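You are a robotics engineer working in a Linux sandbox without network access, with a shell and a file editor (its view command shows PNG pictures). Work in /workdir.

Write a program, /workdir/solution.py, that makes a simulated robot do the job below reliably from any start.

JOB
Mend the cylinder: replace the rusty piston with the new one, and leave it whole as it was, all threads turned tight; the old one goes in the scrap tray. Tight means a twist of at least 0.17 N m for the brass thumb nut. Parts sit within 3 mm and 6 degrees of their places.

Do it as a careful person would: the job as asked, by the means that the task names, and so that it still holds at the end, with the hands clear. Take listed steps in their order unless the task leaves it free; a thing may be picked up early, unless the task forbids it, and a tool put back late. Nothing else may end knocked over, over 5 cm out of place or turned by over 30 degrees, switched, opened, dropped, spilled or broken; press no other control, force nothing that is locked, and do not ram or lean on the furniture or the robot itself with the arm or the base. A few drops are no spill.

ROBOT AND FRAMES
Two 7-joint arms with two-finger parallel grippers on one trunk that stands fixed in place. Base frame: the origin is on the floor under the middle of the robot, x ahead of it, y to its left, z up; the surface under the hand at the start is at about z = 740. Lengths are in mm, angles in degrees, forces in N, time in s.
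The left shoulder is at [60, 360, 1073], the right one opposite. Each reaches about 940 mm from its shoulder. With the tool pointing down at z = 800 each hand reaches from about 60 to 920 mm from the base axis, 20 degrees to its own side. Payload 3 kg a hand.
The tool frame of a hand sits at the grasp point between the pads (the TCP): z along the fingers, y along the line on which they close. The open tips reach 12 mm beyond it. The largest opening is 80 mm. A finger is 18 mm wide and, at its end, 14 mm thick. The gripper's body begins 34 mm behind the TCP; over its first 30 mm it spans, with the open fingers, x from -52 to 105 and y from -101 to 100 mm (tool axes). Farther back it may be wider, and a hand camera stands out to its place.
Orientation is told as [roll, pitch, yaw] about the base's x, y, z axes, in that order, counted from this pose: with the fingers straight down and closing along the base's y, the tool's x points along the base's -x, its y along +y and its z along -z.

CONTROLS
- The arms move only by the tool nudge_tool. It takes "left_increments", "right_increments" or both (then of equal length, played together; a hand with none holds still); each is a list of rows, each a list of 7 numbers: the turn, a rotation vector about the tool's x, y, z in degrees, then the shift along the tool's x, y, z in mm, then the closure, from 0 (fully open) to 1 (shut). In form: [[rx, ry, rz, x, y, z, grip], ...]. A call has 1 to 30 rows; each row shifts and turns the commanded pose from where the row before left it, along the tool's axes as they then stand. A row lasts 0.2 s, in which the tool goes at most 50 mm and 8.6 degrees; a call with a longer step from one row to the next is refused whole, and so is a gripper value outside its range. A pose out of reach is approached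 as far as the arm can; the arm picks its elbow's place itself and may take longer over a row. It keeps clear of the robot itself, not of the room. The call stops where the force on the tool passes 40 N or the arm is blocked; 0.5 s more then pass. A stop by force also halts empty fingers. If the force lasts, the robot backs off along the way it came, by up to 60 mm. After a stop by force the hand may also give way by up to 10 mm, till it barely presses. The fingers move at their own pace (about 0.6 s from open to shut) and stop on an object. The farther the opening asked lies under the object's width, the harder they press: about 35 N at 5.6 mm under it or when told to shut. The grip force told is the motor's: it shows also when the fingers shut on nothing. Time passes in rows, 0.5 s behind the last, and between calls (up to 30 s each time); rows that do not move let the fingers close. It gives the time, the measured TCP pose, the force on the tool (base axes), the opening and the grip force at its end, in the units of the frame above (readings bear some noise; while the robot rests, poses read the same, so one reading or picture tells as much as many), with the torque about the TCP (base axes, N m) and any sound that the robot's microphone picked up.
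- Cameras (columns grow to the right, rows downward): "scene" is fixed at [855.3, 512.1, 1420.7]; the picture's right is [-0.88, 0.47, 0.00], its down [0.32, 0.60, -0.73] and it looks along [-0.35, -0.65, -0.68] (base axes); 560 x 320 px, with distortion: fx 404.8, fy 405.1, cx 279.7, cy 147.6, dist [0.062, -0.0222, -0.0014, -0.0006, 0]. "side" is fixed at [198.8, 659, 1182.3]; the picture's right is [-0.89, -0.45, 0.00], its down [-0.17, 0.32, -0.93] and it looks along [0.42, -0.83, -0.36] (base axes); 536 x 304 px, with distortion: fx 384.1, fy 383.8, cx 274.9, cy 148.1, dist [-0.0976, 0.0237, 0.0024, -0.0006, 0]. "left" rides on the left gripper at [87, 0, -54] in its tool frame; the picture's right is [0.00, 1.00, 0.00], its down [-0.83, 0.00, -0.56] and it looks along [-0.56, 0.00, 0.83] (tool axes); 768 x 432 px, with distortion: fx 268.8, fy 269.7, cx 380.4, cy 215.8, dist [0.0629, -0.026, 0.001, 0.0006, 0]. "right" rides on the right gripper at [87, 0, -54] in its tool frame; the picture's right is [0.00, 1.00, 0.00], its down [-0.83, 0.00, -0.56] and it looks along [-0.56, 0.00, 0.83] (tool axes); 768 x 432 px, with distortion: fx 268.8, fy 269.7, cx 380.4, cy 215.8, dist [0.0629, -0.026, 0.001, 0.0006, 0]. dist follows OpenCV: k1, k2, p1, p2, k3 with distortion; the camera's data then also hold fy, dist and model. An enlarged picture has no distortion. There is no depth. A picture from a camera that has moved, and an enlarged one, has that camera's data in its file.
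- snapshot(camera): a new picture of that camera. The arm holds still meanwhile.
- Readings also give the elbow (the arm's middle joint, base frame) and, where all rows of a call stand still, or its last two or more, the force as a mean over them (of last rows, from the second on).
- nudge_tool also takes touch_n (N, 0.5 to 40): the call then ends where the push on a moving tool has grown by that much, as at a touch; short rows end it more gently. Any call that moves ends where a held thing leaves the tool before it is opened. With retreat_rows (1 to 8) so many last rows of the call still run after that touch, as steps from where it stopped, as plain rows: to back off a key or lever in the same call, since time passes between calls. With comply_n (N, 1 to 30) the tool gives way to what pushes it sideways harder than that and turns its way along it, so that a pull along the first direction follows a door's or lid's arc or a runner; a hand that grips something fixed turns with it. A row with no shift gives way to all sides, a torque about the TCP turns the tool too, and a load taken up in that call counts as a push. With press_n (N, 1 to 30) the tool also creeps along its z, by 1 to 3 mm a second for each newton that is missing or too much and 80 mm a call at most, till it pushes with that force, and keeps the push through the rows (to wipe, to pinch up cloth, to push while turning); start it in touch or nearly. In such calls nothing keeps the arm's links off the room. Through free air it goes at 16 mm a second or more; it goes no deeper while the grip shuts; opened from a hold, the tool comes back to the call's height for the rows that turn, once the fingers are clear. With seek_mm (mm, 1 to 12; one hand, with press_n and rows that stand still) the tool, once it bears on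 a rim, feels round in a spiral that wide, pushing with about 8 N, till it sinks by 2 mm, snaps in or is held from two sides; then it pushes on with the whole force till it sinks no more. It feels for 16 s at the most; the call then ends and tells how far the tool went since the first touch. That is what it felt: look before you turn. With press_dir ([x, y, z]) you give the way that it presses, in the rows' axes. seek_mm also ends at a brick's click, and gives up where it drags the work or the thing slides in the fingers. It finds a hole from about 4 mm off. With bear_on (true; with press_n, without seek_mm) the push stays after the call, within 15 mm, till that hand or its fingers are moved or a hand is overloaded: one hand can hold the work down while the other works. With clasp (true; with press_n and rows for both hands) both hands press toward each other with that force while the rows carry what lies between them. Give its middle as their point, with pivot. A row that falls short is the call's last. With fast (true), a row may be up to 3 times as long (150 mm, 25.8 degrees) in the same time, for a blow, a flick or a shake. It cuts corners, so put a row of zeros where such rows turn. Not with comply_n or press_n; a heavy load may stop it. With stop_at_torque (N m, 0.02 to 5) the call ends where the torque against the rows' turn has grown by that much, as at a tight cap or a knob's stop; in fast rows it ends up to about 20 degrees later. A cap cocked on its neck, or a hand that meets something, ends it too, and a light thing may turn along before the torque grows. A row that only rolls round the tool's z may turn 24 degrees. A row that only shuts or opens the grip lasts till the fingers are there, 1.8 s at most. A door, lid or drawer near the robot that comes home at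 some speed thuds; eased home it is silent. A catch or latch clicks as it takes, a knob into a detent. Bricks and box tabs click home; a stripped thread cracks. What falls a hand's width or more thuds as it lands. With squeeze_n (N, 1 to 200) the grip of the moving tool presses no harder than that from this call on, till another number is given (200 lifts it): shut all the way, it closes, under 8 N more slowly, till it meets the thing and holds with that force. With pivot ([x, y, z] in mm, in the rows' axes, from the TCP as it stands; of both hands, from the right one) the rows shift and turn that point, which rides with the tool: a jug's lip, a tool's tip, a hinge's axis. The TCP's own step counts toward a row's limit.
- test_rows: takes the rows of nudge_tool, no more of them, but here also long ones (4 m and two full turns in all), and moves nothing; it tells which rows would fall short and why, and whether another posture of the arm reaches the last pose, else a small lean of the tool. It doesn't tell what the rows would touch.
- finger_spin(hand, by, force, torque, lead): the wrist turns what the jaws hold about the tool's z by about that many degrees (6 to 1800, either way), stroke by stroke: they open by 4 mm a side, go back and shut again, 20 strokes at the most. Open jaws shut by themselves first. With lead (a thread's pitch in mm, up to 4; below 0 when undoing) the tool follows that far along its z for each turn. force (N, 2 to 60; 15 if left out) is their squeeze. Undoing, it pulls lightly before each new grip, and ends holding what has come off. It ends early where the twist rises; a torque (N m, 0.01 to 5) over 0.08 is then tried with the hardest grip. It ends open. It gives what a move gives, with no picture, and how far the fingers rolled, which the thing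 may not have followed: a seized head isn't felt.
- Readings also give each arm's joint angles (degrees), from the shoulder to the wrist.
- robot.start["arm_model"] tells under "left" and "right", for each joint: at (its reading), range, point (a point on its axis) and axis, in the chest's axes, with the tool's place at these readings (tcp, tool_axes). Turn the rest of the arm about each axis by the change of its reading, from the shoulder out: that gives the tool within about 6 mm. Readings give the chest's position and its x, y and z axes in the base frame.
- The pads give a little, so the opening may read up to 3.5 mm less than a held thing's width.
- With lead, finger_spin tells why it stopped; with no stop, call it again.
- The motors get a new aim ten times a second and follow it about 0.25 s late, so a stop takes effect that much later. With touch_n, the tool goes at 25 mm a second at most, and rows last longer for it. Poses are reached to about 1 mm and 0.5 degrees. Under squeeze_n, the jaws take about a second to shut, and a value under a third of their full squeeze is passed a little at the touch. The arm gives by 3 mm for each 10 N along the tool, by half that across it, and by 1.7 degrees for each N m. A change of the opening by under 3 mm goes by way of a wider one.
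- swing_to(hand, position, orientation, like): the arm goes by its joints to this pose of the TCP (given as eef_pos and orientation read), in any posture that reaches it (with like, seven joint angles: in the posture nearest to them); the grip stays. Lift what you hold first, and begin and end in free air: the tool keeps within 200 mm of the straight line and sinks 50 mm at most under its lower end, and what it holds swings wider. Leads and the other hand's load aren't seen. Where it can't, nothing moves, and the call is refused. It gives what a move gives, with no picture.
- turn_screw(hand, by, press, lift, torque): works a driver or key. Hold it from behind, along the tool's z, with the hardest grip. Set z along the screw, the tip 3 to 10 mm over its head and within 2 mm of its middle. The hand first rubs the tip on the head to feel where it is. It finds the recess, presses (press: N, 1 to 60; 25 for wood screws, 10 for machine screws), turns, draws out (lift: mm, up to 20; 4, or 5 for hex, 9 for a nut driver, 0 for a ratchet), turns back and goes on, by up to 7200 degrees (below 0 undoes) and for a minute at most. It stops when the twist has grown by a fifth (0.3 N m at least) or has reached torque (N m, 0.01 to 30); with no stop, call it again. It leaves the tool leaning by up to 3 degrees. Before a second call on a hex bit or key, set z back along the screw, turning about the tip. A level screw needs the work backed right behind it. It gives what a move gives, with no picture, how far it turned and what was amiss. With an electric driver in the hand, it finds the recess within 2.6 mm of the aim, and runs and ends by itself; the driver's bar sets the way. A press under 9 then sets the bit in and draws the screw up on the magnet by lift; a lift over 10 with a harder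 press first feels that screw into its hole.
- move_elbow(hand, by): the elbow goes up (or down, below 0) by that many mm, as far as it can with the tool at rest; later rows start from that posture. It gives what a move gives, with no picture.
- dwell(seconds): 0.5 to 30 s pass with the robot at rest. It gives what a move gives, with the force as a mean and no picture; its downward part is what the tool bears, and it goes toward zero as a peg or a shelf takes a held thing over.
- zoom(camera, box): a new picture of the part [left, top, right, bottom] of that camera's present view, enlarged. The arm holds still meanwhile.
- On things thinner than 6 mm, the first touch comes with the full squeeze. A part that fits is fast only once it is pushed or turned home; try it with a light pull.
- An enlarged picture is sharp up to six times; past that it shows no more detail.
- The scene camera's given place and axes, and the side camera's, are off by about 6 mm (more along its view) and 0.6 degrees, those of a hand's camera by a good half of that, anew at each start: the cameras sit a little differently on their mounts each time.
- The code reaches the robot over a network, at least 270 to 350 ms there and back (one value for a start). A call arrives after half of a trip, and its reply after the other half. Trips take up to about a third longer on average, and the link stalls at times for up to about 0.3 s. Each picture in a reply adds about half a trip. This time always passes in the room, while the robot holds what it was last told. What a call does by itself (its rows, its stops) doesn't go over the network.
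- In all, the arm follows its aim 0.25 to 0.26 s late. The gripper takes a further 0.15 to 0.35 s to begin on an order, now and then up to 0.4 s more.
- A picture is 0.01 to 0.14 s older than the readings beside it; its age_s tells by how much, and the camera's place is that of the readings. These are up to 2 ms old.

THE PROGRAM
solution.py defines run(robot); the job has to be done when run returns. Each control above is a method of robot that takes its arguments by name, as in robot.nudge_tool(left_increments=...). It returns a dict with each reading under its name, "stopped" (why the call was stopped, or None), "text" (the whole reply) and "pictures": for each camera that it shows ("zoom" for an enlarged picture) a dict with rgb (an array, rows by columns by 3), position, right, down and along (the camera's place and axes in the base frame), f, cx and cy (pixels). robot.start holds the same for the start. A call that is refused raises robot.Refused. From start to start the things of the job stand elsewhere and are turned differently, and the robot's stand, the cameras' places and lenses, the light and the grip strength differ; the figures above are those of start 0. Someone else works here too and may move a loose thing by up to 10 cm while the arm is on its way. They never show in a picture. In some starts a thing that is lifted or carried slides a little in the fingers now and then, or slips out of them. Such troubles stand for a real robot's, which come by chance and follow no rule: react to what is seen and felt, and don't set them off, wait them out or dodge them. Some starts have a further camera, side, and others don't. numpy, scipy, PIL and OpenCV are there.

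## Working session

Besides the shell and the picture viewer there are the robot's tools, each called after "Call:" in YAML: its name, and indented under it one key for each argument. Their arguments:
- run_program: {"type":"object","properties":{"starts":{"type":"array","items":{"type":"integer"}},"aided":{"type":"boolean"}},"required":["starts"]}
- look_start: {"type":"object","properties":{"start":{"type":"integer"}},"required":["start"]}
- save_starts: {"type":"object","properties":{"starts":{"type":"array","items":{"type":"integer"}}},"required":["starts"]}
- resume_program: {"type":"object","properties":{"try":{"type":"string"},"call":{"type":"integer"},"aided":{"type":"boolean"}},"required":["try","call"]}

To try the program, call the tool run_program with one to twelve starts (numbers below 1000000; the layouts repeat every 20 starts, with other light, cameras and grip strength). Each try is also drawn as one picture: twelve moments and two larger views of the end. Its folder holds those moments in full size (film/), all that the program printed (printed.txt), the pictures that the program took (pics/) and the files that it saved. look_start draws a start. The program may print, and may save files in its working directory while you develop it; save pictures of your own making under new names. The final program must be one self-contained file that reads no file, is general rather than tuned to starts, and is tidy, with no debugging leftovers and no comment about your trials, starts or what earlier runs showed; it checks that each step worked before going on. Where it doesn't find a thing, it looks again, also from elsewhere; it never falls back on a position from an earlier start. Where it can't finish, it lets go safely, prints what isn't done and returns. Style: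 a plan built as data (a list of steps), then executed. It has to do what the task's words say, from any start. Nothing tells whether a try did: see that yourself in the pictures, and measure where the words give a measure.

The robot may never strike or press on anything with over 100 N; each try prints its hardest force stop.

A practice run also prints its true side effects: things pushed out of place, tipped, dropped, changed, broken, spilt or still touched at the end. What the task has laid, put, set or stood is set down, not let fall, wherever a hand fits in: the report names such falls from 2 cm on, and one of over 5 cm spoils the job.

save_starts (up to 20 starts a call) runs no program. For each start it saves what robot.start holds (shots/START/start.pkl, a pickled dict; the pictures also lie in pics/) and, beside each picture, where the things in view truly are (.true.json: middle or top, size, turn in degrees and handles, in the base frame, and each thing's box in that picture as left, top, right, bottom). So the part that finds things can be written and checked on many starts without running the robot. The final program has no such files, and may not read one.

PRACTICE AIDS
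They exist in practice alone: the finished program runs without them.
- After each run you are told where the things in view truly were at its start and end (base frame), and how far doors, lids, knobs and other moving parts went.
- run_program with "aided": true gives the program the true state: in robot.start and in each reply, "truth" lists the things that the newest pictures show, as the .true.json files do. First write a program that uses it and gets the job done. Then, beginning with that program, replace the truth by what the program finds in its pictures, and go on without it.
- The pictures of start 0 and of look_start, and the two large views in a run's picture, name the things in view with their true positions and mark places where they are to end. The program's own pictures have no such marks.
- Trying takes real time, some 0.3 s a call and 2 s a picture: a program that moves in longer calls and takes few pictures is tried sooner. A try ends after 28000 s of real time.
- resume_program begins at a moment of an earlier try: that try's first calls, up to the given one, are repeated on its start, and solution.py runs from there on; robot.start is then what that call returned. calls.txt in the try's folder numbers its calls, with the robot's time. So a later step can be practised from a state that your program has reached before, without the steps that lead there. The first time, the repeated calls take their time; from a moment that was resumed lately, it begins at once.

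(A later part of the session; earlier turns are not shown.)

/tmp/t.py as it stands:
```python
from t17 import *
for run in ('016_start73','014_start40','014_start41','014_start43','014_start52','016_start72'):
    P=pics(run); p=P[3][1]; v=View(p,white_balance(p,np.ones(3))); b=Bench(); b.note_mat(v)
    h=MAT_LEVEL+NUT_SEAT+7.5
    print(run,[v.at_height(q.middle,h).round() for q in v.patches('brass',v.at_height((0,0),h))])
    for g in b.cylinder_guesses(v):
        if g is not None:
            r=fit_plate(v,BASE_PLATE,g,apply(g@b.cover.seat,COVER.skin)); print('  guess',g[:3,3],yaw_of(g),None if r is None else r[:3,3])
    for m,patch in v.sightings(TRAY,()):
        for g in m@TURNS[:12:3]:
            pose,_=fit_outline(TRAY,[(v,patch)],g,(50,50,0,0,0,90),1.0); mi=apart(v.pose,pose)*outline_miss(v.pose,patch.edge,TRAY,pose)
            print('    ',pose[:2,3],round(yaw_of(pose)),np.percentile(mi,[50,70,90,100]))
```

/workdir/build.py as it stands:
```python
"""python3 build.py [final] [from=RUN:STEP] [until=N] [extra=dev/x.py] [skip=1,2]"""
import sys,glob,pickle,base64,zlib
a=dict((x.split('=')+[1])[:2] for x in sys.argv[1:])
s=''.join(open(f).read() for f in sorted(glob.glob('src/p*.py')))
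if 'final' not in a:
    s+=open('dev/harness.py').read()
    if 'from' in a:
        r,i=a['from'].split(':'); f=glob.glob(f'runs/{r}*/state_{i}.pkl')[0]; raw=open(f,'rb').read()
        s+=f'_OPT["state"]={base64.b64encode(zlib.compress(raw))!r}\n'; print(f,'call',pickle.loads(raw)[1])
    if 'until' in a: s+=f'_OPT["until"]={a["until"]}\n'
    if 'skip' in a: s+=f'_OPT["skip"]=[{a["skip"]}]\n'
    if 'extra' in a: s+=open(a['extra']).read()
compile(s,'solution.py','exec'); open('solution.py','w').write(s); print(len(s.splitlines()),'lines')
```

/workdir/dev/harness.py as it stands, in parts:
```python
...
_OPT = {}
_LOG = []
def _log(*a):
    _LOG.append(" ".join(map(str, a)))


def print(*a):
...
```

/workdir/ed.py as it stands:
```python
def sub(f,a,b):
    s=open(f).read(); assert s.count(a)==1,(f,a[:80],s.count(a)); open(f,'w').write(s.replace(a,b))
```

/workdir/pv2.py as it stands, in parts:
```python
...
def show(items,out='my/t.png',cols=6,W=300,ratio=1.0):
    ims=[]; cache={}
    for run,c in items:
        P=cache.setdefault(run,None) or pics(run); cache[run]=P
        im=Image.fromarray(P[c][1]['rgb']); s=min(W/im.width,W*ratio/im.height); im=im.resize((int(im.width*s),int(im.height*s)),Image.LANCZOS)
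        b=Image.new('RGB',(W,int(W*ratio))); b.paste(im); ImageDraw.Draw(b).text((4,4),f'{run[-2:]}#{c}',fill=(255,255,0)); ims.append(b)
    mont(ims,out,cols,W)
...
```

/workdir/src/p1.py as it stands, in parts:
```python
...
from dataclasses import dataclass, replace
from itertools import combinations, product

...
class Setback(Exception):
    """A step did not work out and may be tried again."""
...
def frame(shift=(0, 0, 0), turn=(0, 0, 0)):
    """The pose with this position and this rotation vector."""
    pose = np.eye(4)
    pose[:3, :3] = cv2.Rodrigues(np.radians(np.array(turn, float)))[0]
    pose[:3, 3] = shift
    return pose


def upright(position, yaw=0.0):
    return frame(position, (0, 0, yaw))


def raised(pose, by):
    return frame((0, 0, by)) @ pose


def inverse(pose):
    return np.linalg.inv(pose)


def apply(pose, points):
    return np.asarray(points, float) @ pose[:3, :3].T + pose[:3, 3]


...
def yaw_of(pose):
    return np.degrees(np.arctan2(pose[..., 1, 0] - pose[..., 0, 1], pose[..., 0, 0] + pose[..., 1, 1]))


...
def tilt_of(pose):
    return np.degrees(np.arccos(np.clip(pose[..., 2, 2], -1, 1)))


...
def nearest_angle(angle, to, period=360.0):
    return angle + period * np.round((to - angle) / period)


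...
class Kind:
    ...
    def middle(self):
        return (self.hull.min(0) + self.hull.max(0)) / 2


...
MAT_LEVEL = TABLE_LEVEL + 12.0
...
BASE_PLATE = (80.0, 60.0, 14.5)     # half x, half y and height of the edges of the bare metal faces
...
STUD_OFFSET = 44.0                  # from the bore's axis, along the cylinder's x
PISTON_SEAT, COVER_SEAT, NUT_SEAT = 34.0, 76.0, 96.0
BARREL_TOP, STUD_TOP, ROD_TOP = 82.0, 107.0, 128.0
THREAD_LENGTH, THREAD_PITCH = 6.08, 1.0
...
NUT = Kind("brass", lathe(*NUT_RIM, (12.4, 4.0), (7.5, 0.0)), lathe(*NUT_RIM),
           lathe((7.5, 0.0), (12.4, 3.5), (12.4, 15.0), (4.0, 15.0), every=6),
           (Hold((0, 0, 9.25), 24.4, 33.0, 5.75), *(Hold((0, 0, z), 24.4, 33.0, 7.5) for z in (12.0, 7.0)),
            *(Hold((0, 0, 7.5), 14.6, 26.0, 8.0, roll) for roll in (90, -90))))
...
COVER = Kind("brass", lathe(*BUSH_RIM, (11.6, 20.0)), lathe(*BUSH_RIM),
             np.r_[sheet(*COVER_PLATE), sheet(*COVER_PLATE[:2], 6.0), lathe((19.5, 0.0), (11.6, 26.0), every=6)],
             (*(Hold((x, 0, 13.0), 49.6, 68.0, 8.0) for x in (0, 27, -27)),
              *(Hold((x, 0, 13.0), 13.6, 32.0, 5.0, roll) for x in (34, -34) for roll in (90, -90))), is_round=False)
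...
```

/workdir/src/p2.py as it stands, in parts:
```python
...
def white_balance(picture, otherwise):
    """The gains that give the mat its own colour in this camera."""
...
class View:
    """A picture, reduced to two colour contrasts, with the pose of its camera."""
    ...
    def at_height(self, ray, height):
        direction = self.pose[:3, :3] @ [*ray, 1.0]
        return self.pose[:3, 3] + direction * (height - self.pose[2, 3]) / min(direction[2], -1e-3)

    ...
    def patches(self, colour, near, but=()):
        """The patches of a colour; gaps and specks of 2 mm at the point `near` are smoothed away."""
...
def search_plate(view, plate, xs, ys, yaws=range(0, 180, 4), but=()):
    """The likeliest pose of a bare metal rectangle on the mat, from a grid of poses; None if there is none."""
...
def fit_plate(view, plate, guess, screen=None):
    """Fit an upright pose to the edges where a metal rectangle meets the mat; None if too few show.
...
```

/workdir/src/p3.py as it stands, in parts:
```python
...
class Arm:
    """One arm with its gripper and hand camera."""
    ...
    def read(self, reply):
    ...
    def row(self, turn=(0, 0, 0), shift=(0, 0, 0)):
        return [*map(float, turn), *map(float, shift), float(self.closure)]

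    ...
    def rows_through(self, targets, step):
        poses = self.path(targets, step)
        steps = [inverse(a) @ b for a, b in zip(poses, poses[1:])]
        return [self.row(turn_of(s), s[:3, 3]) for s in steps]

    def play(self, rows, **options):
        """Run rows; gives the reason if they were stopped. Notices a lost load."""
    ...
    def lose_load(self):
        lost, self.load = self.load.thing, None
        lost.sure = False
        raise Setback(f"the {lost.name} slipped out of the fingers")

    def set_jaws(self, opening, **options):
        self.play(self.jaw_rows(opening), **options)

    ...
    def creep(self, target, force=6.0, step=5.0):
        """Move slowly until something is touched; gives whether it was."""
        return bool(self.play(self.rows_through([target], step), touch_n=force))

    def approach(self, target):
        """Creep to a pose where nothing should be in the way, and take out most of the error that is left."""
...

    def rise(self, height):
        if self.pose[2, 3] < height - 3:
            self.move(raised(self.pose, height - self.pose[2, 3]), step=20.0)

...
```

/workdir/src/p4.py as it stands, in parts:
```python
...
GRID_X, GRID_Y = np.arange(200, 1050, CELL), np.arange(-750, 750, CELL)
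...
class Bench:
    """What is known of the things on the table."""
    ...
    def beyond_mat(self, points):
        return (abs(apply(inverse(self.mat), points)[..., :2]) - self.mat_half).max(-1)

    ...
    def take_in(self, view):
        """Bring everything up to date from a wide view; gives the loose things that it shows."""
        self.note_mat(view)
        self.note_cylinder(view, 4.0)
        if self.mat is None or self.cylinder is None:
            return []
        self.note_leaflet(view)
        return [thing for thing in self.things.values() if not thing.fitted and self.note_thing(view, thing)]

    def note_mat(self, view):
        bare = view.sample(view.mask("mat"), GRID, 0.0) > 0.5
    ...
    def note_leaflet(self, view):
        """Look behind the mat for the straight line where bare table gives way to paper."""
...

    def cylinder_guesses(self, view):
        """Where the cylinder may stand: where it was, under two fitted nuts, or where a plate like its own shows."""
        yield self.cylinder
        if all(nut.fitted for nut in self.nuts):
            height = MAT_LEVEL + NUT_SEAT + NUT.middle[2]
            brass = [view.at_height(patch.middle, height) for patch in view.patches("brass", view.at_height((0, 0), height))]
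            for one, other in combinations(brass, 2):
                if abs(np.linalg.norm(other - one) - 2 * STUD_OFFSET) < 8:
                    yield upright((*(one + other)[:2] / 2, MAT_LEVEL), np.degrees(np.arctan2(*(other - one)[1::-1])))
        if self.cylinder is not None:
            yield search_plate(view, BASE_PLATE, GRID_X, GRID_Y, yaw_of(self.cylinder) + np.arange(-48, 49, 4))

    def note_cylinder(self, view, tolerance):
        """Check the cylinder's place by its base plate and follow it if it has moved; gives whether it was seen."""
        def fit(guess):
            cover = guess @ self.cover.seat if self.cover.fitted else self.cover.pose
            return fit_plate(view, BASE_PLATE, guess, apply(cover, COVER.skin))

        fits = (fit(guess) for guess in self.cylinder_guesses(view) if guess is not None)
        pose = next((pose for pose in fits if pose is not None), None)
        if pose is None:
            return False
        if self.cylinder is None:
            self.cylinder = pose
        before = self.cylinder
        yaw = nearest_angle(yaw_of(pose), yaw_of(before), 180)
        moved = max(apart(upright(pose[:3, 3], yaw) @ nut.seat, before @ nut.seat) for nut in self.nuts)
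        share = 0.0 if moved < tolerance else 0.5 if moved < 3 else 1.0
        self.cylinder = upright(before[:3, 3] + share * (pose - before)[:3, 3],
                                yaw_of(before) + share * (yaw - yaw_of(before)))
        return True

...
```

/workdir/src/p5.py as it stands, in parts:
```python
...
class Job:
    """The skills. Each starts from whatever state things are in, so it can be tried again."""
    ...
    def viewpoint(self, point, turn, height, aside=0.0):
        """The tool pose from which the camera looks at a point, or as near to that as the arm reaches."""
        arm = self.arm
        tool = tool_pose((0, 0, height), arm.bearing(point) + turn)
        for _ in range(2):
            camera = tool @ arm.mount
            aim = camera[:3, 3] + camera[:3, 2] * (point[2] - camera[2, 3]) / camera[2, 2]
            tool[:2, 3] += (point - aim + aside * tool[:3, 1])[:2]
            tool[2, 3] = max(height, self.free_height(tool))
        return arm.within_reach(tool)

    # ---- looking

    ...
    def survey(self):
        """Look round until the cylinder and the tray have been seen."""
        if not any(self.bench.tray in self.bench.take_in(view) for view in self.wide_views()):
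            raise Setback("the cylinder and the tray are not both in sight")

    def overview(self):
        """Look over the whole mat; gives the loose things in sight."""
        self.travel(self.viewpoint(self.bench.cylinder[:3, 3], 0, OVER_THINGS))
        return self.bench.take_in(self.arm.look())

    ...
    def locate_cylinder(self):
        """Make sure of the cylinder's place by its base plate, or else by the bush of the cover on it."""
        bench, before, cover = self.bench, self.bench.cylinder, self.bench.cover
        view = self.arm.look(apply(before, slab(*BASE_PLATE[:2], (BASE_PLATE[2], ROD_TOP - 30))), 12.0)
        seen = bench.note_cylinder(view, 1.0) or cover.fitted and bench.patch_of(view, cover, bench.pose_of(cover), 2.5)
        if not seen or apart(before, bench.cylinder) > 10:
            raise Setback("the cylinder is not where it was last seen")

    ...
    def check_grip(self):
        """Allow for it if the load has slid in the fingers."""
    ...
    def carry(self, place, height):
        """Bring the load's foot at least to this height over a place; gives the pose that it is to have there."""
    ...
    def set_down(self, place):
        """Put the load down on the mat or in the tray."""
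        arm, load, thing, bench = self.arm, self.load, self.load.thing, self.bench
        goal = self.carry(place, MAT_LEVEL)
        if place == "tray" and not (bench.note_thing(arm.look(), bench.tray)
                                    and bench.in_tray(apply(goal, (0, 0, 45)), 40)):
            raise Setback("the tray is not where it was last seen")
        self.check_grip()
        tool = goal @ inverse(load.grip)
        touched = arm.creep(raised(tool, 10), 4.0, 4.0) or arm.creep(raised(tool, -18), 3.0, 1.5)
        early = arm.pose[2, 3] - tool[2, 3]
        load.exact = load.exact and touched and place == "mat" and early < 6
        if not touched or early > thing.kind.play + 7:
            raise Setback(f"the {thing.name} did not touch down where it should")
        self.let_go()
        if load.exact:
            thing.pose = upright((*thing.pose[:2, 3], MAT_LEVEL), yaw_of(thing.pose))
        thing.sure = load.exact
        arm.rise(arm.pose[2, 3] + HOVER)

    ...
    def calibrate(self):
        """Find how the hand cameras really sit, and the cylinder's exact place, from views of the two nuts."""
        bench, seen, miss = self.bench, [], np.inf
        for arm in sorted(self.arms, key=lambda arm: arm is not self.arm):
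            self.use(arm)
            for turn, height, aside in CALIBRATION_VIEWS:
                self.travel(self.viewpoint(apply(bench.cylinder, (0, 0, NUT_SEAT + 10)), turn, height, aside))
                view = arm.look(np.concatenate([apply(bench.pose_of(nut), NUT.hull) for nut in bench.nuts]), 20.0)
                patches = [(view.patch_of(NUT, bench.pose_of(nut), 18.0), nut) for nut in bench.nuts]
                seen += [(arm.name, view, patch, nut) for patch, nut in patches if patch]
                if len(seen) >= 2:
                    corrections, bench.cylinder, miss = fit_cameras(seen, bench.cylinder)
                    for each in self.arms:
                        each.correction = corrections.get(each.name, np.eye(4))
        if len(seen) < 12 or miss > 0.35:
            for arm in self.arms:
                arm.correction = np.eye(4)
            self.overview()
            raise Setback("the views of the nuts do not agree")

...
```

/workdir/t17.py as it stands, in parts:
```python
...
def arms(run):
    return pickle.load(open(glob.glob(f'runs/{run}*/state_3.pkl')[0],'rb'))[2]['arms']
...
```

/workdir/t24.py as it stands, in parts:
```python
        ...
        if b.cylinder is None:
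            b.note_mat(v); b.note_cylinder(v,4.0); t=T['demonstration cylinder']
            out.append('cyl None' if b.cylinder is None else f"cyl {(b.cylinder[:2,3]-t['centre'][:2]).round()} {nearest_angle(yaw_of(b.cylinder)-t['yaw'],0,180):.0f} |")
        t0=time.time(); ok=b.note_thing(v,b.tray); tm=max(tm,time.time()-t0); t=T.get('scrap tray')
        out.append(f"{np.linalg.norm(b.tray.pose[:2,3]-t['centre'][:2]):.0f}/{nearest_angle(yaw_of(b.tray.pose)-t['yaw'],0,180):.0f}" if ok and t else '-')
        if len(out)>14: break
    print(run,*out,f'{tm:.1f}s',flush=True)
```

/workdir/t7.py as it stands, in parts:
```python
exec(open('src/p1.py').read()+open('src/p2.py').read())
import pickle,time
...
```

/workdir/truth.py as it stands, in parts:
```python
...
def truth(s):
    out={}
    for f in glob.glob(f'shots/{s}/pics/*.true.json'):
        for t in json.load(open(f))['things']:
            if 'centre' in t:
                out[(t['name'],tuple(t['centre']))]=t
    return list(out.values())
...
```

```bash
cd /workdir; cp /tmp/t.py tt.py; python3 tt.py
```

```text
016_start73 [array([928.,  -4., 856.]), array([557.,  64., 856.]), array([556., -28., 856.]), array([550.,  17., 856.]), array([495., 461., 856.])]
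  guess [556.56  17.96 752.  ] -90.19467721784133 None
     [ 685.29 -304.52] 54 [0.01 0.78 2.   4.23]
     [ 685.29 -304.52] 54 [0.01 0.78 1.99 4.22]
     [ 685.29 -304.55] 54 [0.   0.75 1.99 4.22]
     [ 662.4  -313.38] 143 [ 0.   19.26 50.16 52.35]
014_start40 [array([527.,  76., 856.]), array([514.,  30., 856.]), array([512., -12., 856.])]
  guess [519.68  32.1  752.  ] -99.51582610203512 [518.3   31.99 752.  ]
     [ 625.52 -216.  ] 26 [ 0.48 10.69 23.3  29.54]
     [ 627.7  -215.05] 92 [0.   0.   0.   0.69]
     [ 627.53 -215.11] 92 [0.   0.   0.   0.68]
     [ 627.32 -215.27] 93 [0.   0.   0.   0.69]
014_start41 [array([979., 168., 856.]), array([685., -32., 856.]), array([657.,   8., 856.]), array([648.,  48., 856.]), array([570., 523., 856.])]
  guess [666.45   8.06 752.  ] 115.21727483030382 [664.82   8.03 752.  ]
     [ 741.77 -223.7 ] 11 [ 0.    2.11 33.23 39.42]
     [ 735.9  -232.68] 35 [ 0.28  6.08 15.16 26.61]
     [ 753.88 -242.99] 89 [0.   0.   0.   0.39]
     [ 753.9  -243.03] 89 [0.   0.   0.   0.38]
014_start43 [array([490.,  21., 856.]), array([489., 111., 856.]), array([484.,  64., 856.])]
  guess [489.42  66.2  752.  ] 90.96451495008054 [488.04  65.22 752.  ]
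     [ 563.6  -269.62] 24 [ 2.03 13.5  25.78 31.75]
     [ 566.68 -271.54] 91 [0.   0.   0.28 2.19]
     [ 566.68 -271.54] 91 [0.   0.   0.28 2.19]
     [ 566.67 -271.55] 91 [0.   0.   0.28 2.19]
014_start52 [array([941.,  76., 856.]), array([686.,  40., 856.]), array([682., 129., 856.]), array([674.,  81., 856.])]
  guess [684.12  84.57 752.  ] 92.30508915023984 [680.39  83.58 752.  ]
     [ 720.79 -122.27] 91 [0.   0.   0.36 1.92]
     [ 720.79 -122.27] 91 [0.   0.   0.36 1.92]
     [ 720.8  -122.26] 91 [0.   0.   0.34 1.94]
     [ 720.8  -122.27] 91 [0.   0.   0.33 1.94]
016_start72 [array([687.,  39., 856.]), array([684., 127., 856.]), array([676.,  79., 856.])]
  guess [685.8   82.72 752.  ] 92.08133301113999 [683.3   82.21 752.  ]
     [ 725.48 -120.42] 88 [0.   0.   0.   0.39]
     [ 725.18 -120.38] 88 [0.   0.   0.   0.18]
     [ 725.03 -121.17] 91 [0.   0.   0.   0.02]
     [ 725.09 -119.92] 94 [0.  0.  0.  0.1]
```

```bash
cd /workdir; cat > /tmp/e.py <<'EOF'
from ed import sub
sub('src/p4.py','''        self.note_mat(view)
        self.note_cylinder(view, 4.0)
        if self.mat is None or self.cylinder is None:
            return []
        self.note_leaflet(view)
''','''        self.note_mat(view)
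        if self.mat is not None and self.cylinder is None:
            self.cylinder = self.under_brass(view)
        if self.cylinder is None:
            return []
        self.note_cylinder(view, 4.0)
        self.note_leaflet(view)
''')
s=open('src/p4.py').read()
a=s.index('    def cylinder_guesses'); b=s.index('        before = self.cylinder\n')
s=s[:a]+'''    def under_brass(self, view):
        """The rough pose of the whole cylinder, by its two nuts with the bush between them; None if they do not show."""
        height = MAT_LEVEL + NUT_SEAT + NUT.middle[2]
        brass = [view.at_height(patch.middle, height) for patch in view.patches("brass", view.at_height((0, 0), height))]
        for one, bush, other in permutations(brass, 3):
            (x, y, _), middle = other - one, (one + other) / 2
            if abs(np.hypot(x, y) - 2 * STUD_OFFSET) < 9 and np.linalg.norm(bush - middle) < 18 and self.beyond_mat(middle) < 0:
                return upright((*middle[:2], MAT_LEVEL), np.degrees(np.arctan2(y, x)))
        return None

    def cylinder_guesses(self, view):
        yield self.cylinder
        yield self.under_brass(view)
        yield search_plate(view, BASE_PLATE, GRID_X, GRID_Y, yaw_of(self.cylinder) + np.arange(-48, 49, 4))

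    def note_cylinder(self, view, tolerance):
        """Check the cylinder's place by its base plate and follow it if it has moved; gives whether it was seen."""
        def fit(guess):
            cover = guess @ self.cover.seat if self.cover.fitted else self.cover.pose
            return fit_plate(view, BASE_PLATE, guess, apply(cover, COVER.skin))

        fits = (fit(guess) for guess in self.cylinder_guesses(view) if guess is not None)
        pose = next((pose for pose in fits if pose is not None), None)
        if pose is None:
            return False
'''+s[b:]
open('src/p4.py','w').write(s)
sub('src/p1.py','combinations, product','permutations, product')
sub('src/p5.py','''        bench, seen, miss = self.bench, [], np.inf
        for arm in sorted''','''        bench, seen, miss = self.bench, [], np.inf
        if bench.cylinder is None:
            self.survey()
        for arm in sorted''')
sub('src/p5.py','''                arm.correction = np.eye(4)
            self.overview()
''','''                arm.correction = np.eye(4)
            bench.cylinder = None
''')
sub('src/p5.py','''        for _ in range(2):
            if arm.pose[2, 3] > tool[2, 3] + proud + 2.5:
                arm.play([arm.row()] * 3, press_n=8.0, seek_mm=4.0, press_dir=(-arm.pose[2, :3]).tolist())
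        if arm.pose[2, 3] > tool[2, 3] + proud + 2.5:
            arm.creep(raised(arm.pose, tool[2, 3] + thing.entry + 10 - arm.pose[2, 3]), 15.0)
            raise Setback(f"the {thing.name} does not go into its place")
        thing.fitted, thing.proud, arm.load = True, proud, None
''','''        try:
            for remedy in (self.check_grip, arm.feel_for_hole, self.check_grip, arm.feel_for_hole):
                if height() > proud + 2.5:
                    remedy()
            if height() > proud + 2.5:
                raise Setback(f"the {thing.name} does not go into its place")
        except Setback:
            arm.creep(raised(arm.pose, thing.entry + 10 - height()), 15.0)
            raise
        thing.fitted, thing.proud, arm.load = True, proud, None
''')
sub('src/p5.py','''        arm, load, thing, bench = self.arm, self.load, self.load.thing, self.bench
        seat = inverse(bench.cylinder) @ self.carry("cylinder", MAT_LEVEL + ROD_TOP + 18)
        self.locate_cylinder()
        self.check_grip()
        proud = THREAD_LENGTH if thing.kind is NUT else 0.0
        tool = bench.cylinder @ seat @ inverse(load.grip)
        arm.approach(raised(tool, thing.entry + 4))
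        arm.creep(raised(arm.pose, tool[2, 3] + proud - 4 - arm.pose[2, 3]), 5.0, 1.5)
''','''        def height():
            return (arm.pose @ load.grip)[2, 3] - MAT_LEVEL - seat[2, 3]

        arm, load, thing, bench = self.arm, self.load, self.load.thing, self.bench
        seat = inverse(bench.cylinder) @ self.carry("cylinder", MAT_LEVEL + ROD_TOP + 18)
        self.locate_cylinder()
        self.check_grip()
        proud = THREAD_LENGTH if thing.kind is NUT else 0.0
        arm.approach(raised(bench.cylinder @ seat @ inverse(load.grip), thing.entry + 4))
        arm.creep(raised(arm.pose, proud - 4 - height()), 5.0, 1.5)
''')
sub('src/p3.py','''    def rise(self, height):''','''    def feel_for_hole(self):
        """Press the load down lightly and circle with it until it sinks in."""
        self.play([self.row()] * 3, press_n=8.0, seek_mm=4.0, press_dir=(-self.pose[2, :3]).tolist())

    def rise(self, height):''')
EOF
cp /tmp/e.py e_.py; python3 e_.py; sed -i 's/b.note_mat(v); b.note_cylinder(v,4.0);/b.take_in(v);/' t24.py; sed -i "s/if len(out)>14: break/if len(out)>int(sys.argv[2]): break/; s/if ok and t else '-'/if ok and t else '-?'[ok]/" t24.py; python3 t24.py 'runs/016*' 14; python3 t24.py 'runs/01[12]*' 1; cat > t25.py <<'EOF'
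from t17 import *
from truth import truth
for f in sorted(glob.glob('shots/*'),key=lambda f:int(f.split('/')[1])):
    s=int(f.split('/')[1]); st=pickle.load(open(f+'/start.pkl','rb')); t=[t for t in truth(s) if t['name']=='demonstration cylinder'][0]; out=[]
    for cam in ('left','right'):
        p=st['pictures'][cam]; v=View(p,white_balance(p,np.ones(3))); b=Bench(); b.note_mat(v); c=b.under_brass(v) if b.mat is not None else None
        out.append('None' if c is None else f"{(c[:2,3]-t['centre'][:2]).round()} {nearest_angle(yaw_of(c)-t['yaw'],0,180):.0f}")
    print(s,*out,end=' ; ')
EOF
python3 t25.py
```

```text
016_start72 cyl [5. 3.] 0 | ? 3/-1 2/-1 2/-1 2/-1 2/-1 1/-1 1/-2 1/-1 3/-1 1/-0 2/-1 1/-2 1/-1 0.8s
016_start73 cyl [ 5. -4.] -0 | ? 5/4 - 5/4 - 4/5 - - - 0.6s
016_start74 cyl [-2. -1.] -0 | ? 2/-1 - - 2/-1 2/-1 2/-1 2/-1 0/0 1/-1 2/-0 1/-1 1/-1 2/-1 0.8s
016_start75 cyl [4. 1.] 0 | 6/-2 3/-0 3/-0 4/-1 4/-1 3/-0 3/-0 3/-1 0/0 3/-1 2/-0 3/-0 3/0 3/-0 1.2s
016_start76 cyl [5. 5.] -0 | ? 1/-2 2/-1 2/-1 1/-1 1/-2 2/-2 1/-2 0/-0 4/-1 3/-1 3/-1 3/-1 1/-1 0.9s
016_start77 cyl [ 2. -2.] -0 | ? 2/-2 - 1/-1 1/-2 1/-2 1/-2 0/-2 1/-0 3/-2 3/-1 1/0 1/-2 1/-2 0.7s
016_start78 cyl [-4. -3.] 0 | ? 3/-1 2/-0 - 2/-0 3/-0 3/-0 3/-0 0/-0 3/-1 3/-0 3/-1 2/-1 - 0.8s
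016_start79 cyl [ 5. -2.] 0 | ? 2/-3 3/-0 - 3/-1 2/-1 2/-1 - 2/-1 3/-1 - 2/-1 - 2/-1 0.6s
016_start81 cyl [2. 1.] 0 | ? 2/0 - - 1/0 1/0 1/-0 1/0 1/0 3/-0 2/0 2/-1 2/-0 3/-0 1.1s
016_start88 cyl [-4. -1.] 0 | ? ? 2/-1 - - 2/-1 1/-0 1/-0 1/-0 0/0 2/-1 1/-0 2/-0 2/-0 0.9s
0 [-3. -1.] -0 [ 2. -3.] 0 ; 1 [-6. -2.] -0 [2. 5.] 0 ; 2 [ -1. -11.] 1 [-8. -3.] 0 ; 3 [-6. -0.] -0 [-3.  2.] -0 ; 4 [ 6. -3.] 5 [2. 3.] -0 ; 5 [-4.  1.] -0 [-1.  7.] -0 ; 6 [ 3. -4.] -0 [ 3. -1.] -0 ; 7 [-2. -1.] -0 [1. 2.] -1 ; 8 [-8.  3.] 7 [ 1. -1.] -0 ; 9 [-6.  3.] 0 [-2.  8.] 0 ; 10 [ -1. -14.] -0 [-2.  1.] -0 ; 11 [ 2. -1.] -1 [1. 2.] -1 ; 12 [ 2. -0.] 1 [-1.  3.] 1 ; 13 [-5.  4.] -0 [2. 4.] 0 ; 14 [-2. -9.] 0 [ 9. 10.] -0 ; 15 [-6. -2.] 0 [-0.  2.] 1 ; 16 [ 1. -0.] 0 [-1. -4.] 0 ; 17 [0. 3.] 0 None ; 18 [-10.  -7.] 0 [1. 2.] 0 ; 19 [3. 3.] 0 [0. 4.] 0 ; Traceback (most recent call last):
  File "/workdir/t24.py", line 10, in <module>
    for t in p['truth'] or []:
             ~^^^^^^^^^
KeyError: 'truth'
```

```bash
cd /workdir; for s in 75 79; do echo == $s; grep -n -B5 -A22 "slipped out" runs/016_start$s/log.txt | grep -vE "snapshot|zoom|fit_plate|fit_outline" | sed 's/ J\[.*E\[[^]]*\]//' | cut -c1-210; done
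```

```text
== 75
452-     TRUTH brass thumb nut (580.0, 211.0, 768.0) 0 25.0
454-     see_grip: [-0.17 -0.07 14.97] vs grip [-0.16  0.   15.  ] turn [-0.   0.1  0. ] 
455-  #273 t685.8 l n11  p[540.6, 124.0, 885.3] o[-0.5, 0.0, 57.4] F[0.3, -1.3, 1.3] Tz0.0 op0.0 STOP stopped in row 9 (left hand): the held thing left the tool
456:Setback while trying to screw on the second nut: the second nut slipped out of the fingers.
457-  #274 t687.2 l n1  p[541.5, 125.5, 884.8] o[-0.5, 0.0, 57.5] F[0.01, -0.07, 0.02] Tz-0.01 op9.8
458-  #275 t688.5 l n2  p[541.1, 125.5, 910.3] o[-0.5, 0.0, 57.5] F[-0.1, -0.7, 0.5] Tz0.0 op9.8
459-  #276 t691.7 l n12  p[425.5, 108.4, 1010.2] o[-0.1, -0.3, -34.3] F[-0.7, 0.1, -0.8] Tz0.01 op9.8
461-     TRUTH brass thumb nut (563.0, 183.0, 759.0) 0 22.0
463-     take_in: scrap tray [ 588. -231.  752.]; rusty piston [ 589. -231.  756.] 
464-  #278 t694.6 l n7  p[420.1, 94.4, 1010.0] o[0.3, 0.2, 14.0] F[-0.9, 0.6, -0.1] Tz-0.01 op9.8
466-     candidates: second nut  
467-  #280 t698.4 l n11  p[492.2, 236.7, 1010.3] o[0.0, -0.1, -66.6] F[0.1, -0.4, 0.0] Tz-0.01 op9.8
469-     candidates: second nut [563. 182. 760.] 
470-  #282 t702.8 l n13  p[520.2, 158.1, 910.3] o[0.3, -0.1, 30.8] F[-0.1, 0.4, -0.5] Tz0.01 op9.8
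472-  #284 t705.6 l n7  p[516.6, 199.9, 909.8] o[-0.3, -0.1, -19.5] F[0.1, -0.5, 0.7] Tz-0.02 op9.8
474-  #286 t708.3 l n7  p[546.2, 229.3, 909.5] o[0.0, -0.1, -69.7] F[0.6, 0.6, 0.4] Tz-0.02 op9.8
477-     measure: brass n3 [563.08 182.84 752.49] yaw 0.00 tilt 0.0 axis [0. 0. 1.] 
478-     settle: second nut fitted False proud 0.0 [563.08 182.84 752.  ] yaw 0.00 tilt 0.0 
== 79
172-     TRUTH brass thumb nut (532.0, -98.0, 876.0) 1 13.0
174-     see_grip: [ 0.09 -0.36 14.96] vs grip [-0.  0. 15.] turn [-0.    0.18 -0.  ] 
175-  #104 t296.2 r n10  p[617.8, -27.1, 824.0] o[-0.2, -0.4, -171.9] F[-0.7, 0.2, -0.5] Tz0.01 op0.0 STOP stopped in row 9 (right hand): the held thing left the tool
176-     TEXT time: 296.2 | right joints allow a turn about the tool's z of: [310.0, -90.0] | heard: thud | stopped in row 9 (right hand): the held thing left the tool; the commanded pose is now the measured on
177:Setback while trying to take off the second nut: the second nut slipped out of the fingers.
178-  #105 t297.6 r n1  p[617.8, -28.1, 825.1] o[-0.2, -0.3, -171.9] F[-0.23, -0.09, -0.27] Tz0.0 op10.1
179-  #106 t299.4 r n5  p[618.1, -28.4, 909.4] o[-0.2, -0.3, -171.9] F[0.3, -0.7, -0.3] Tz-0.01 op10.1
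180-  #107 t305.2 r n25  p[493.6, -5.6, 1011.2] o[0.0, -0.1, -9.6] F[0.7, -0.8, 0.5] Tz0.0 op10.1
182-     TRUTH brass thumb nut (569.0, -29.0, 759.0) 180 -47.0
183-     candidates: second nut  
184-  #109 t308.9 r n11  p[576.6, -145.1, 1009.0] o[0.1, 0.1, 71.2] F[-1.0, 0.4, -0.2] Tz0.0 op10.1
186-     candidates: second nut [570. -30. 759.] 
187-  #111 t312.8 r n12  p[521.4, -11.8, 909.7] o[0.0, 0.2, -17.3] F[0.4, -0.3, 0.3] Tz-0.01 op10.1
189-  #113 t317.8 r n18  p[598.5, -74.1, 909.6] o[-0.2, 0.3, 122.9] F[0.7, -0.9, -1.3] Tz-0.02 op10.1
191-  #115 t323.7 r n23  p[542.5, 15.1, 910.5] o[0.0, 0.3, -57.2] F[-0.9, 0.6, -0.5] Tz0.01 op10.1
194-     measure: brass n3 [569.82 -29.05 767.93] tyaw -90.0 lean 0.0 axis [ 0. -0. -1.] 
195-     settle: second nut fitted False proud 0.0 [569.82 -29.05 767.  ] tyaw -90.0 lean 0.0 
196-  #117 t327.5 r n11  p[402.4, -193.1, 1007.6] o[0.2, 0.0, 26.5] F[0.6, -0.6, -0.6] Tz-0.01 op10.1
199-     take_in: first nut [578.  30. 752.]; scrap tray [ 606. -334.  752.]; new piston [713. -43. 757.] 
```

```bash
cd /workdir; sed -n '200,275p' runs/016_start79/log.txt | grep -vE "snapshot|zoom|fit_plate|fit_outline" | sed 's/ E\[[^]]*\]//' | cut -c1-200; python3 - <<'EOF'
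import glob,re,numpy as np
for f in sorted(glob.glob('runs/016*/log.txt')):
    J=np.array([eval(m) for m in re.findall(r' J(\[.*?\])',open(f).read())]); print(f[9:16],J.min(0),J.max(0))
import pickle
print([j for j in pickle.load(open('shots/0/start.pkl','rb'))['arm_model']['left']['range']])
EOF
```

```text
  #119 t330.3 r n6  p[446.2, -14.2, 1009.1] o[-0.3, -0.3, -7.4] F[0.2, -0.1, 0.1] Tz0.01 op10.1 J[3, -1, 39, 129, 0, 52, 49]
     candidates: second nut  
  #121 t334.1 r n11  p[534.5, -147.9, 1009.9] o[0.1, 0.0, 73.1] F[-0.2, 0.0, -0.8] Tz0.04 op10.1 J[-4, -1, 28, 129, 0, 52, -49]
     candidates: second nut [570. -28. 762.] 
  #123 t338.0 r n12  p[519.2, -14.5, 910.9] o[-0.1, 0.0, -16.9] F[-0.2, 0.2, -0.7] Tz-0.01 op10.1 J[11, 19, 26, 121, -12, 42, 62]
  #125 t342.9 r n18  p[599.1, -69.3, 911.8] o[-0.1, -0.2, 123.4] F[-1.0, 1.1, 1.4] Tz-0.05 op10.1 J[-14, 31, 45, 112, -29, 49, -77]
  #127 t348.7 r n23  p[542.1, 13.7, 908.5] o[-0.2, -0.1, -57.4] F[-0.4, -0.8, 0.8] Tz0.01 op10.1 J[22, 23, 16, 114, -9, 45, 101]
     measure: brass n3 [569.74 -29.17 767.62] tyaw -90.0 lean 0.0 axis [ 0. -0. -1.] 
     settle: second nut fitted False proud 0.0 [569.74 -29.17 767.  ] tyaw -90.0 lean 0.0 
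     pick: second nut -> mat: left [569.74 -29.17 767.5 ] tyaw -120.0 lean 0.0 hold (0, 0, 7.0) short 7.5 exact False grip turn [  -0. -180.   -0.] (5.0s)
  #129 t359.4 r n20  p[352.9, -478.9, 1098.5] o[0.2, 0.1, 0.4] F[0.2, -0.1, -0.3] Tz0.01 op10.1 J[2, -47, -20, 153, -15, 73, -8]
  #130 t361.1 l n1  p[348.7, 477.0, 1100.7] o[0.1, -0.1, 0.3] F[-0.16, -0.01, 0.08] Tz0.02 op33.2 J[-5, -47, -15, 154, -11, 72, -11]
  #131 t366.2 l n21  p[569.1, -30.2, 823.7] o[0.0, -0.1, -120.0] F[-0.5, -0.7, 0.5] Tz-0.01 op33.2 J[35, 36, 2, 106, -2, 38, -81]
  #133 t369.3 l n9 {'touch_n': 6.0} p[570.1, -28.5, 780.8] o[0.0, -0.1, -120.0] F[-0.1, 0.0, -0.2] Tz-0.02 op33.2 J[35, 41, 2, 105, -3, 34, -81]
  #134 t370.7 l n3 {'touch_n': 6.0} p[569.6, -29.4, 766.7] o[-0.2, 0.3, -120.0] F[0.3, 0.2, 0.0] Tz-0.01 op33.2 J[35, 43, 2, 104, -3, 34, -80]
  #135 t372.1 l n1 {'squeeze_n': 200.0} p[569.6, -29.3, 766.5] o[-0.2, 0.3, -120.0] F[0.07, -0.17, 0.08] Tz-0.01 op23.7 J[35, 43, 2, 104, -3, 34, -80]
  #136 t373.5 l n3 {'touch_n': 9.0} p[570.0, -28.2, 775.2] o[-0.2, 0.3, -120.0] F[-0.3, 0.6, 0.0] Tz-0.01 op23.7 J[35, 42, 2, 105, -3, 34, -81]
  #137 t378.6 l n14  p[477.8, 240.4, 1051.0] o[0.2, 0.0, -59.9] F[-0.2, -0.6, -0.9] Tz-0.01 op23.7 J[24, -18, -8, 141, -3, 57, -41]
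  #138 t380.0 r n1  p[352.8, -478.7, 1098.9] o[0.0, 0.1, 0.4] F[-0.06, -0.14, -0.04] Tz0.01 op32.8 J[2, -47, -20, 153, -15, 73, -8]
  #139 t385.0 r n21  p[479.4, -236.8, 1052.1] o[89.9, 29.6, -0.4] F[-0.4, 0.5, -0.6] Tz-0.01 op32.8 J[16, 1, -29, 144, 80, 98, -25]
  #140 t389.9 l n20  p[479.4, 10.2, 1049.3] o[-90.9, -60.0, 0.8] F[0.0, 0.0, -0.3] Tz-0.01 op23.7 J[52, 4, -31, 140, 109, 80, -115]
  #141 t391.9 r n6  p[478.6, -48.8, 1048.7] o[90.1, 30.3, 0.4] F[0.9, -0.8, 0.9] Tz-0.03 op32.8 J[29, 2, -14, 142, 103, 82, -25]
  #142 t394.1 r n7 {'touch_n': 6.0} p[479.9, -18.3, 1049.6] o[89.4, 29.8, -0.5] F[-0.2, 0.4, -0.5] Tz0.0 op32.8 J[31, 3, -11, 141, 107, 78, -25]
  #143 t395.4 r n3 {'touch_n': 6.0} p[478.5, -4.0, 1048.9] o[89.4, 29.8, -0.5] F[-1.1, -0.4, -0.4] Tz-0.02 op32.8 J[32, 4, -10, 140, 108, 77, -26]
  #144 t396.8 r n1 {'squeeze_n': 200.0} p[478.9, -4.1, 1049.2] o[89.4, 30.3, -0.1] F[-0.13, -0.16, -0.02] Tz0.05 op23.5 J[32, 4, -10, 140, 108, 77, -25]
  #145 t398.2 l n1  p[479.3, 10.0, 1049.1] o[-90.7, -60.0, 0.6] F[0.31, 0.04, -0.21] Tz-0.03 op32.5 J[52, 4, -31, 140, 108, 80, -115]
  #146 t399.2 l n1  p[479.3, 10.0, 1049.1] o[-90.7, -60.0, 0.6] F[0.1, 0.11, 0.2] Tz0.04 op32.5 J[52, 4, -31, 140, 108, 80, -115]
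  #147 t404.4 l n22  p[483.3, 239.7, 1051.2] o[0.2, 0.4, -60.1] F[0.0, 0.2, 0.8] Tz0.02 op32.5 J[26, -17, -9, 140, -4, 57, -41]
  #148 t409.6 r n22  p[479.3, -234.3, 1050.5] o[0.1, -0.5, -30.2] F[-0.2, -0.4, -1.0] Tz-0.03 op23.5 J[11, -18, 5, 141, 2, 56, 46]
  #149 t413.2 l n10  p[351.2, 479.6, 1097.9] o[-0.1, 0.3, -0.1] F[0.1, -0.1, -1.0] Tz0.01 op32.5 J[-3, -46, -16, 154, -12, 72, -11]
  #150 t417.8 r n17  p[638.4, -8.9, 794.2] o[-0.1, 0.4, 0.2] F[0.7, 0.3, 0.1] Tz0.0 op23.6 J[22, 45, 10, 96, -11, 41, 37]
     carry: [640. -10. 752.] yaw 0.00 tilt 0.0 
  #151 t419.6 r n5 {'touch_n': 4.0} p[639.3, -10.9, 778.4] o[-0.2, 0.0, 0.1] F[0.1, 0.2, -0.4] Tz-0.01 op23.6 J[23, 46, 10, 95, -11, 39, 38]
  #152 t422.0 r n20 {'touch_n': 3.0} p[640.3, -10.9, 769.5] o[-0.2, 0.0, 0.2] F[-0.6, 0.3, 0.0] Tz0.0 op23.6 J[23, 48, 9, 95, -11, 39, 38] STOP stopped in row 8 (right hand): TOUCH
  #153 t423.4 r n1  p[640.3, -11.1, 769.5] o[0.3, 0.0, 0.1] F[0.13, 0.22, 0.07] Tz-0.02 op32.5 J[22, 48, 10, 95, -11, 38, 37]
  #154 t424.8 r n3  p[640.6, -12.0, 822.2] o[0.3, 0.0, 0.1] F[1.0, 0.0, -0.3] Tz-0.02 op32.5 J[22, 41, 10, 97, -10, 42, 37]
  #155 t427.4 r n9  p[516.0, 11.1, 1010.0] o[-0.3, -0.3, -9.0] F[0.3, -0.6, -0.1] Tz0.01 op32.5 J[25, 11, 14, 115, -4, 55, 51]
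     TRUTH brass thumb nut (641.0, -11.0, 759.0) 0 16.0
     candidates: second nut  
  #157 t431.1 r n11  p[599.1, -129.5, 1010.4] o[0.3, -0.3, 70.9] F[0.1, 0.8, 0.2] Tz-0.03 op32.5 J[10, 10, 14, 115, -2, 55, -46]
     candidates: second nut [641. -12. 761.] 
  #159 t435.0 r n12  p[594.0, 3.4, 908.8] o[-0.5, -0.2, -19.5] F[-0.1, -0.9, -0.5] Tz0.01 op32.5 J[30, 28, 5, 105, -4, 48, 56]
  #161 t437.7 r n7  p[597.0, -36.6, 910.6] o[0.2, 0.1, 31.3] F[-0.2, 0.2, -0.7] Tz0.0 op32.5 J[19, 25, 13, 110, -7, 46, 4]
  #163 t440.3 r n7  p[633.2, -62.3, 910.4] o[-0.2, -0.3, 80.9] F[-0.9, 0.2, 1.2] Tz0.01 op32.5 J[9, 29, 20, 105, -13, 48, -45]
     measure: brass n3 [640.74 -11.48 753.31] yaw 0.00 tilt 0.0 axis [0. 0. 1.] 
     settle: second nut fitted False proud 0.0 [640.74 -11.48 752.  ] yaw 0.00 tilt 0.0 
STEP 5 at call 164: take off the cover
  #165 t443.9 r n9  p[401.6, -192.4, 1009.1] o[-0.1, 0.0, 25.6] F[0.0, -0.1, 0.6] Tz0.0 op32.5 J[8, -26, 19, 154, 10, 52, -7]
     take_in: first nut [578.  30. 752.]; second nut [641. -11. 752.]; scrap tray [ 606. -334.  752.]; new piston [713. -43. 757.] 
     pick: cover -> mat: right [ 514.9  -138.94  849.  ] tyaw 68.0 lean 0.0 hold (0, 0, 13.0) short 8.0 exact True grip turn [0. 0. 0.] 
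  #167 t446.1 r n1  p[401.8, -192.3, 1009.1] o[-0.1, 0.0, 25.6] F[-0.01, 0.04, -0.34] Tz0.02 op67.6 J[8, -26, 19, 154, 10, 52, -8]
  #168 t448.7 r n8  p[514.6, -139.5, 906.3] o[0.1, 0.3, 68.1] F[0.8, -0.1, -1.0] Tz0.04 op67.6 J[8, 8, 18, 136, -4, 36, -39]
  #170 t451.8 r n9 {'touch_n': 6.0} p[515.3, -138.0, 861.3] o[0.2, -0.2, 68.1] F[-0.4, -0.7, 0.1] Tz0.0 op67.6 J[9, 14, 16, 136, -8, 30, -37]
  #171 t453.2 r n3 {'touch_n': 6.0} p[515.0, -140.0, 849.8] o[0.2, -0.2, 68.1] F[0.3, 0.1, 0.9] Tz-0.01 op67.6 J[9, 16, 16, 136, -8, 28, -36]
  #172 t454.2 r n1 {'touch_n': 6.0} p[515.2, -139.0, 848.8] o[-0.4, 0.1, 67.6] F[-0.4, 0.4, 0.4] Tz-0.01 op67.6 J[10, 16, 15, 136, -10, 28, -35]
  #173 t456.3 r n1 {'squeeze_n': 200.0} p[515.0, -138.9, 848.8] o[-0.4, 0.1, 67.6] F[-0.15, 0.2, 0.15] Tz-0.01 op49.6 J[10, 16, 15, 136, -10, 28, -35]
  #174 t461.1 r n20 {'touch_n': 9.0} p[514.2, -138.8, 906.3] o[-0.4, 0.1, 67.6] F[-1.1, 0.1, -3.1] Tz0.02 op49.6 J[8, 8, 17, 136, -5, 36, -38]
start72 [ -14  -49  -40   61  -33   22 -182] [ 61  54  37 154  32  74  93]
start73 [-42 -62 -44 100 -44  44 -71] [ 74  44  74 154  27  84  79]
start74 [  -8  -49  -26   82  -40   23 -176] [ 60  49  46 154  21  74  97]
start75 [ -45  -51  -38   72  -59   13 -178] [ 64  53  69 154  40  84 110]
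start76 [ -17  -51  -40   82  -34   23 -183] [ 70  53  39 154  33  75  94]
start77 [ -19  -49  -35   54  -35   17 -181] [ 46  58  41 154  26  76  94]
start78 [ -16  -51  -54   56  -39   26 -192] [ 72  62  43 154  46  75  96]
start79 [ -50  -47  -31   77  -59   24 -172] [ 65  56  72 154 109  98 110]
start81 [ -16  -49  -24   57  -40   27 -176] [ 51  64  43 154  21  74  97]
start88 [ -12  -47  -28   62  -40   22 -178] [ 53  55  43 154  23  72  97]
[[-164.0, 164.0], [-99.0, 99.0], [-164.0, 164.0], [6.0, 174.0], [-164.0, 164.0], [-33.0, 179.0], [-209.0, 119.0]]
```

```bash
cd /workdir; cat > dev/stress.py <<'EOF'


# lets go of loads at random moments of a carry, to practise the recovery
_rng = np.random.default_rng(_OPT.get("seed", 0))
_NAMES = {"first nut": "brass thumb nut", "second nut": "brass thumb nut", "cover": "cylinder cover",
          "rusty piston": "rusty piston", "new piston": "new piston"}
_drops = {}
_plain_glide = Arm.glide


def _truth_of(job, thing, near):
    ts = [t for t in _OPT["spy"].last_truth if t["name"] == _NAMES[thing.name] and "centre" in t]
    others = [apply(p, o.kind.middle) for o, p in job.bench.others(thing) if o.kind is thing.kind]
    ts = [t for t in ts if all(np.linalg.norm(t["centre"] - p) > 8 for p in others)]
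    return min(ts, key=lambda t: np.linalg.norm(t["centre"] - near)) if ts else None


def _glide(arm, targets, step=35.0):
    load = arm.load
    key = load and (_OPT["job"].step, load.thing.name)
    if load and _OPT.get("armed") and _drops.get(key, 0) < _OPT.get("most", 1) and _rng.random() < _OPT.get("p", 0.8):
        _drops[key] = _drops.get(key, 0) + 1
        rows = arm.rows_through(targets, step)
        cyl = _OPT["job"].bench.cylinder[:2, 3]
        pose, w = arm.pose, []
        for r in rows:
            pose = pose @ frame(r[3:6], r[:3])
            w.append(1.0 + _OPT.get("near", 1.0) * (np.linalg.norm(pose[:2, 3] - cyl) < 100) * (np.linalg.norm(r[3:5]) > 3))
        k = _rng.choice(len(rows), p=np.array(w) / sum(w))
        k = max(0, k - 1)
        rows = rows[max(0, k + 4 - 30):k + 4] if not arm.play(rows[:max(0, k + 4 - 30)]) else []
        k = min(k, 26)
        for r in rows[k:]:
            r[6] = 1 - (load.hold.width + 7) / 80
        arm.load = None
        arm.play(rows)
        arm.set_jaws(0)
        arm.load = load
        load.thing.pose = arm.pose @ load.grip
        print(f"DROP {load.thing.name} at {apply(inverse(_OPT['job'].bench.cylinder), load.thing.pose[:3, 3]).round()}")
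        arm.lose_load()
    _plain_glide(arm, targets, step)


Arm.glide = _glide
_plain_find, _plain_carry, _plain_out, _plain_print = Job.find, Job.carry, carry_out, print


def print(*a):
    if "slipped out" in str(a[0]) and _LOG[-1].startswith("DROP"):
        return _log(*a)
    _plain_print(*a)


def _carry(job, *a):
    _OPT["armed"] = True
    try:
        return _plain_carry(job, *a)
    finally:
        _OPT["armed"] = False


def _find(job, thing):
    near = thing.pose[:3, 3].copy() if thing.pose is not None else np.array([600., 0, 760])
    try:
        _plain_find(job, thing)
    except Setback:
        job.overview()
        t = _truth_of(job, thing, near)
        print("NOT FOUND", thing.name, t and (t["centre"], t["tilt"], t["yaw"]))
        raise
    t = _truth_of(job, thing, thing.pose[:3, 3])
    middle = apply(thing.pose, (0, 0, {NUT: 7.5, COVER: 13}.get(thing.kind, 47)))
    if t and (job.step, thing.name) in _drops or t and abs(t["tilt"] - tilt_of(thing.pose)) > 4:
        off = np.linalg.norm(middle - t["centre"])
        (print if t["tilt"] > 3 or off > 3 or t["centre"][2] > 803 else _log)(
            f"FOUND #{_OPT['spy'].count} {thing.name} at {apply(inverse(job.bench.cylinder), t['centre']).round()} tilt {t['tilt']}/{tilt_of(thing.pose):.0f} off {off:.1f}")


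def carry_out(job, step):
    _OPT["job"], job.step = job, step.words
    return _plain_out(job, step)


Job.find, Job.carry = _find, _carry


def _before(job):
    global _rng
    _rng = np.random.default_rng(int(abs(job.arms[0].pose[:3, 3]).sum() * 1000) + _OPT.get("seed", 0))


_OPT["before"] = _before
EOF
python3 build.py extra=dev/stress.py; cp -r src src_017
```

```text
2031 lines
```

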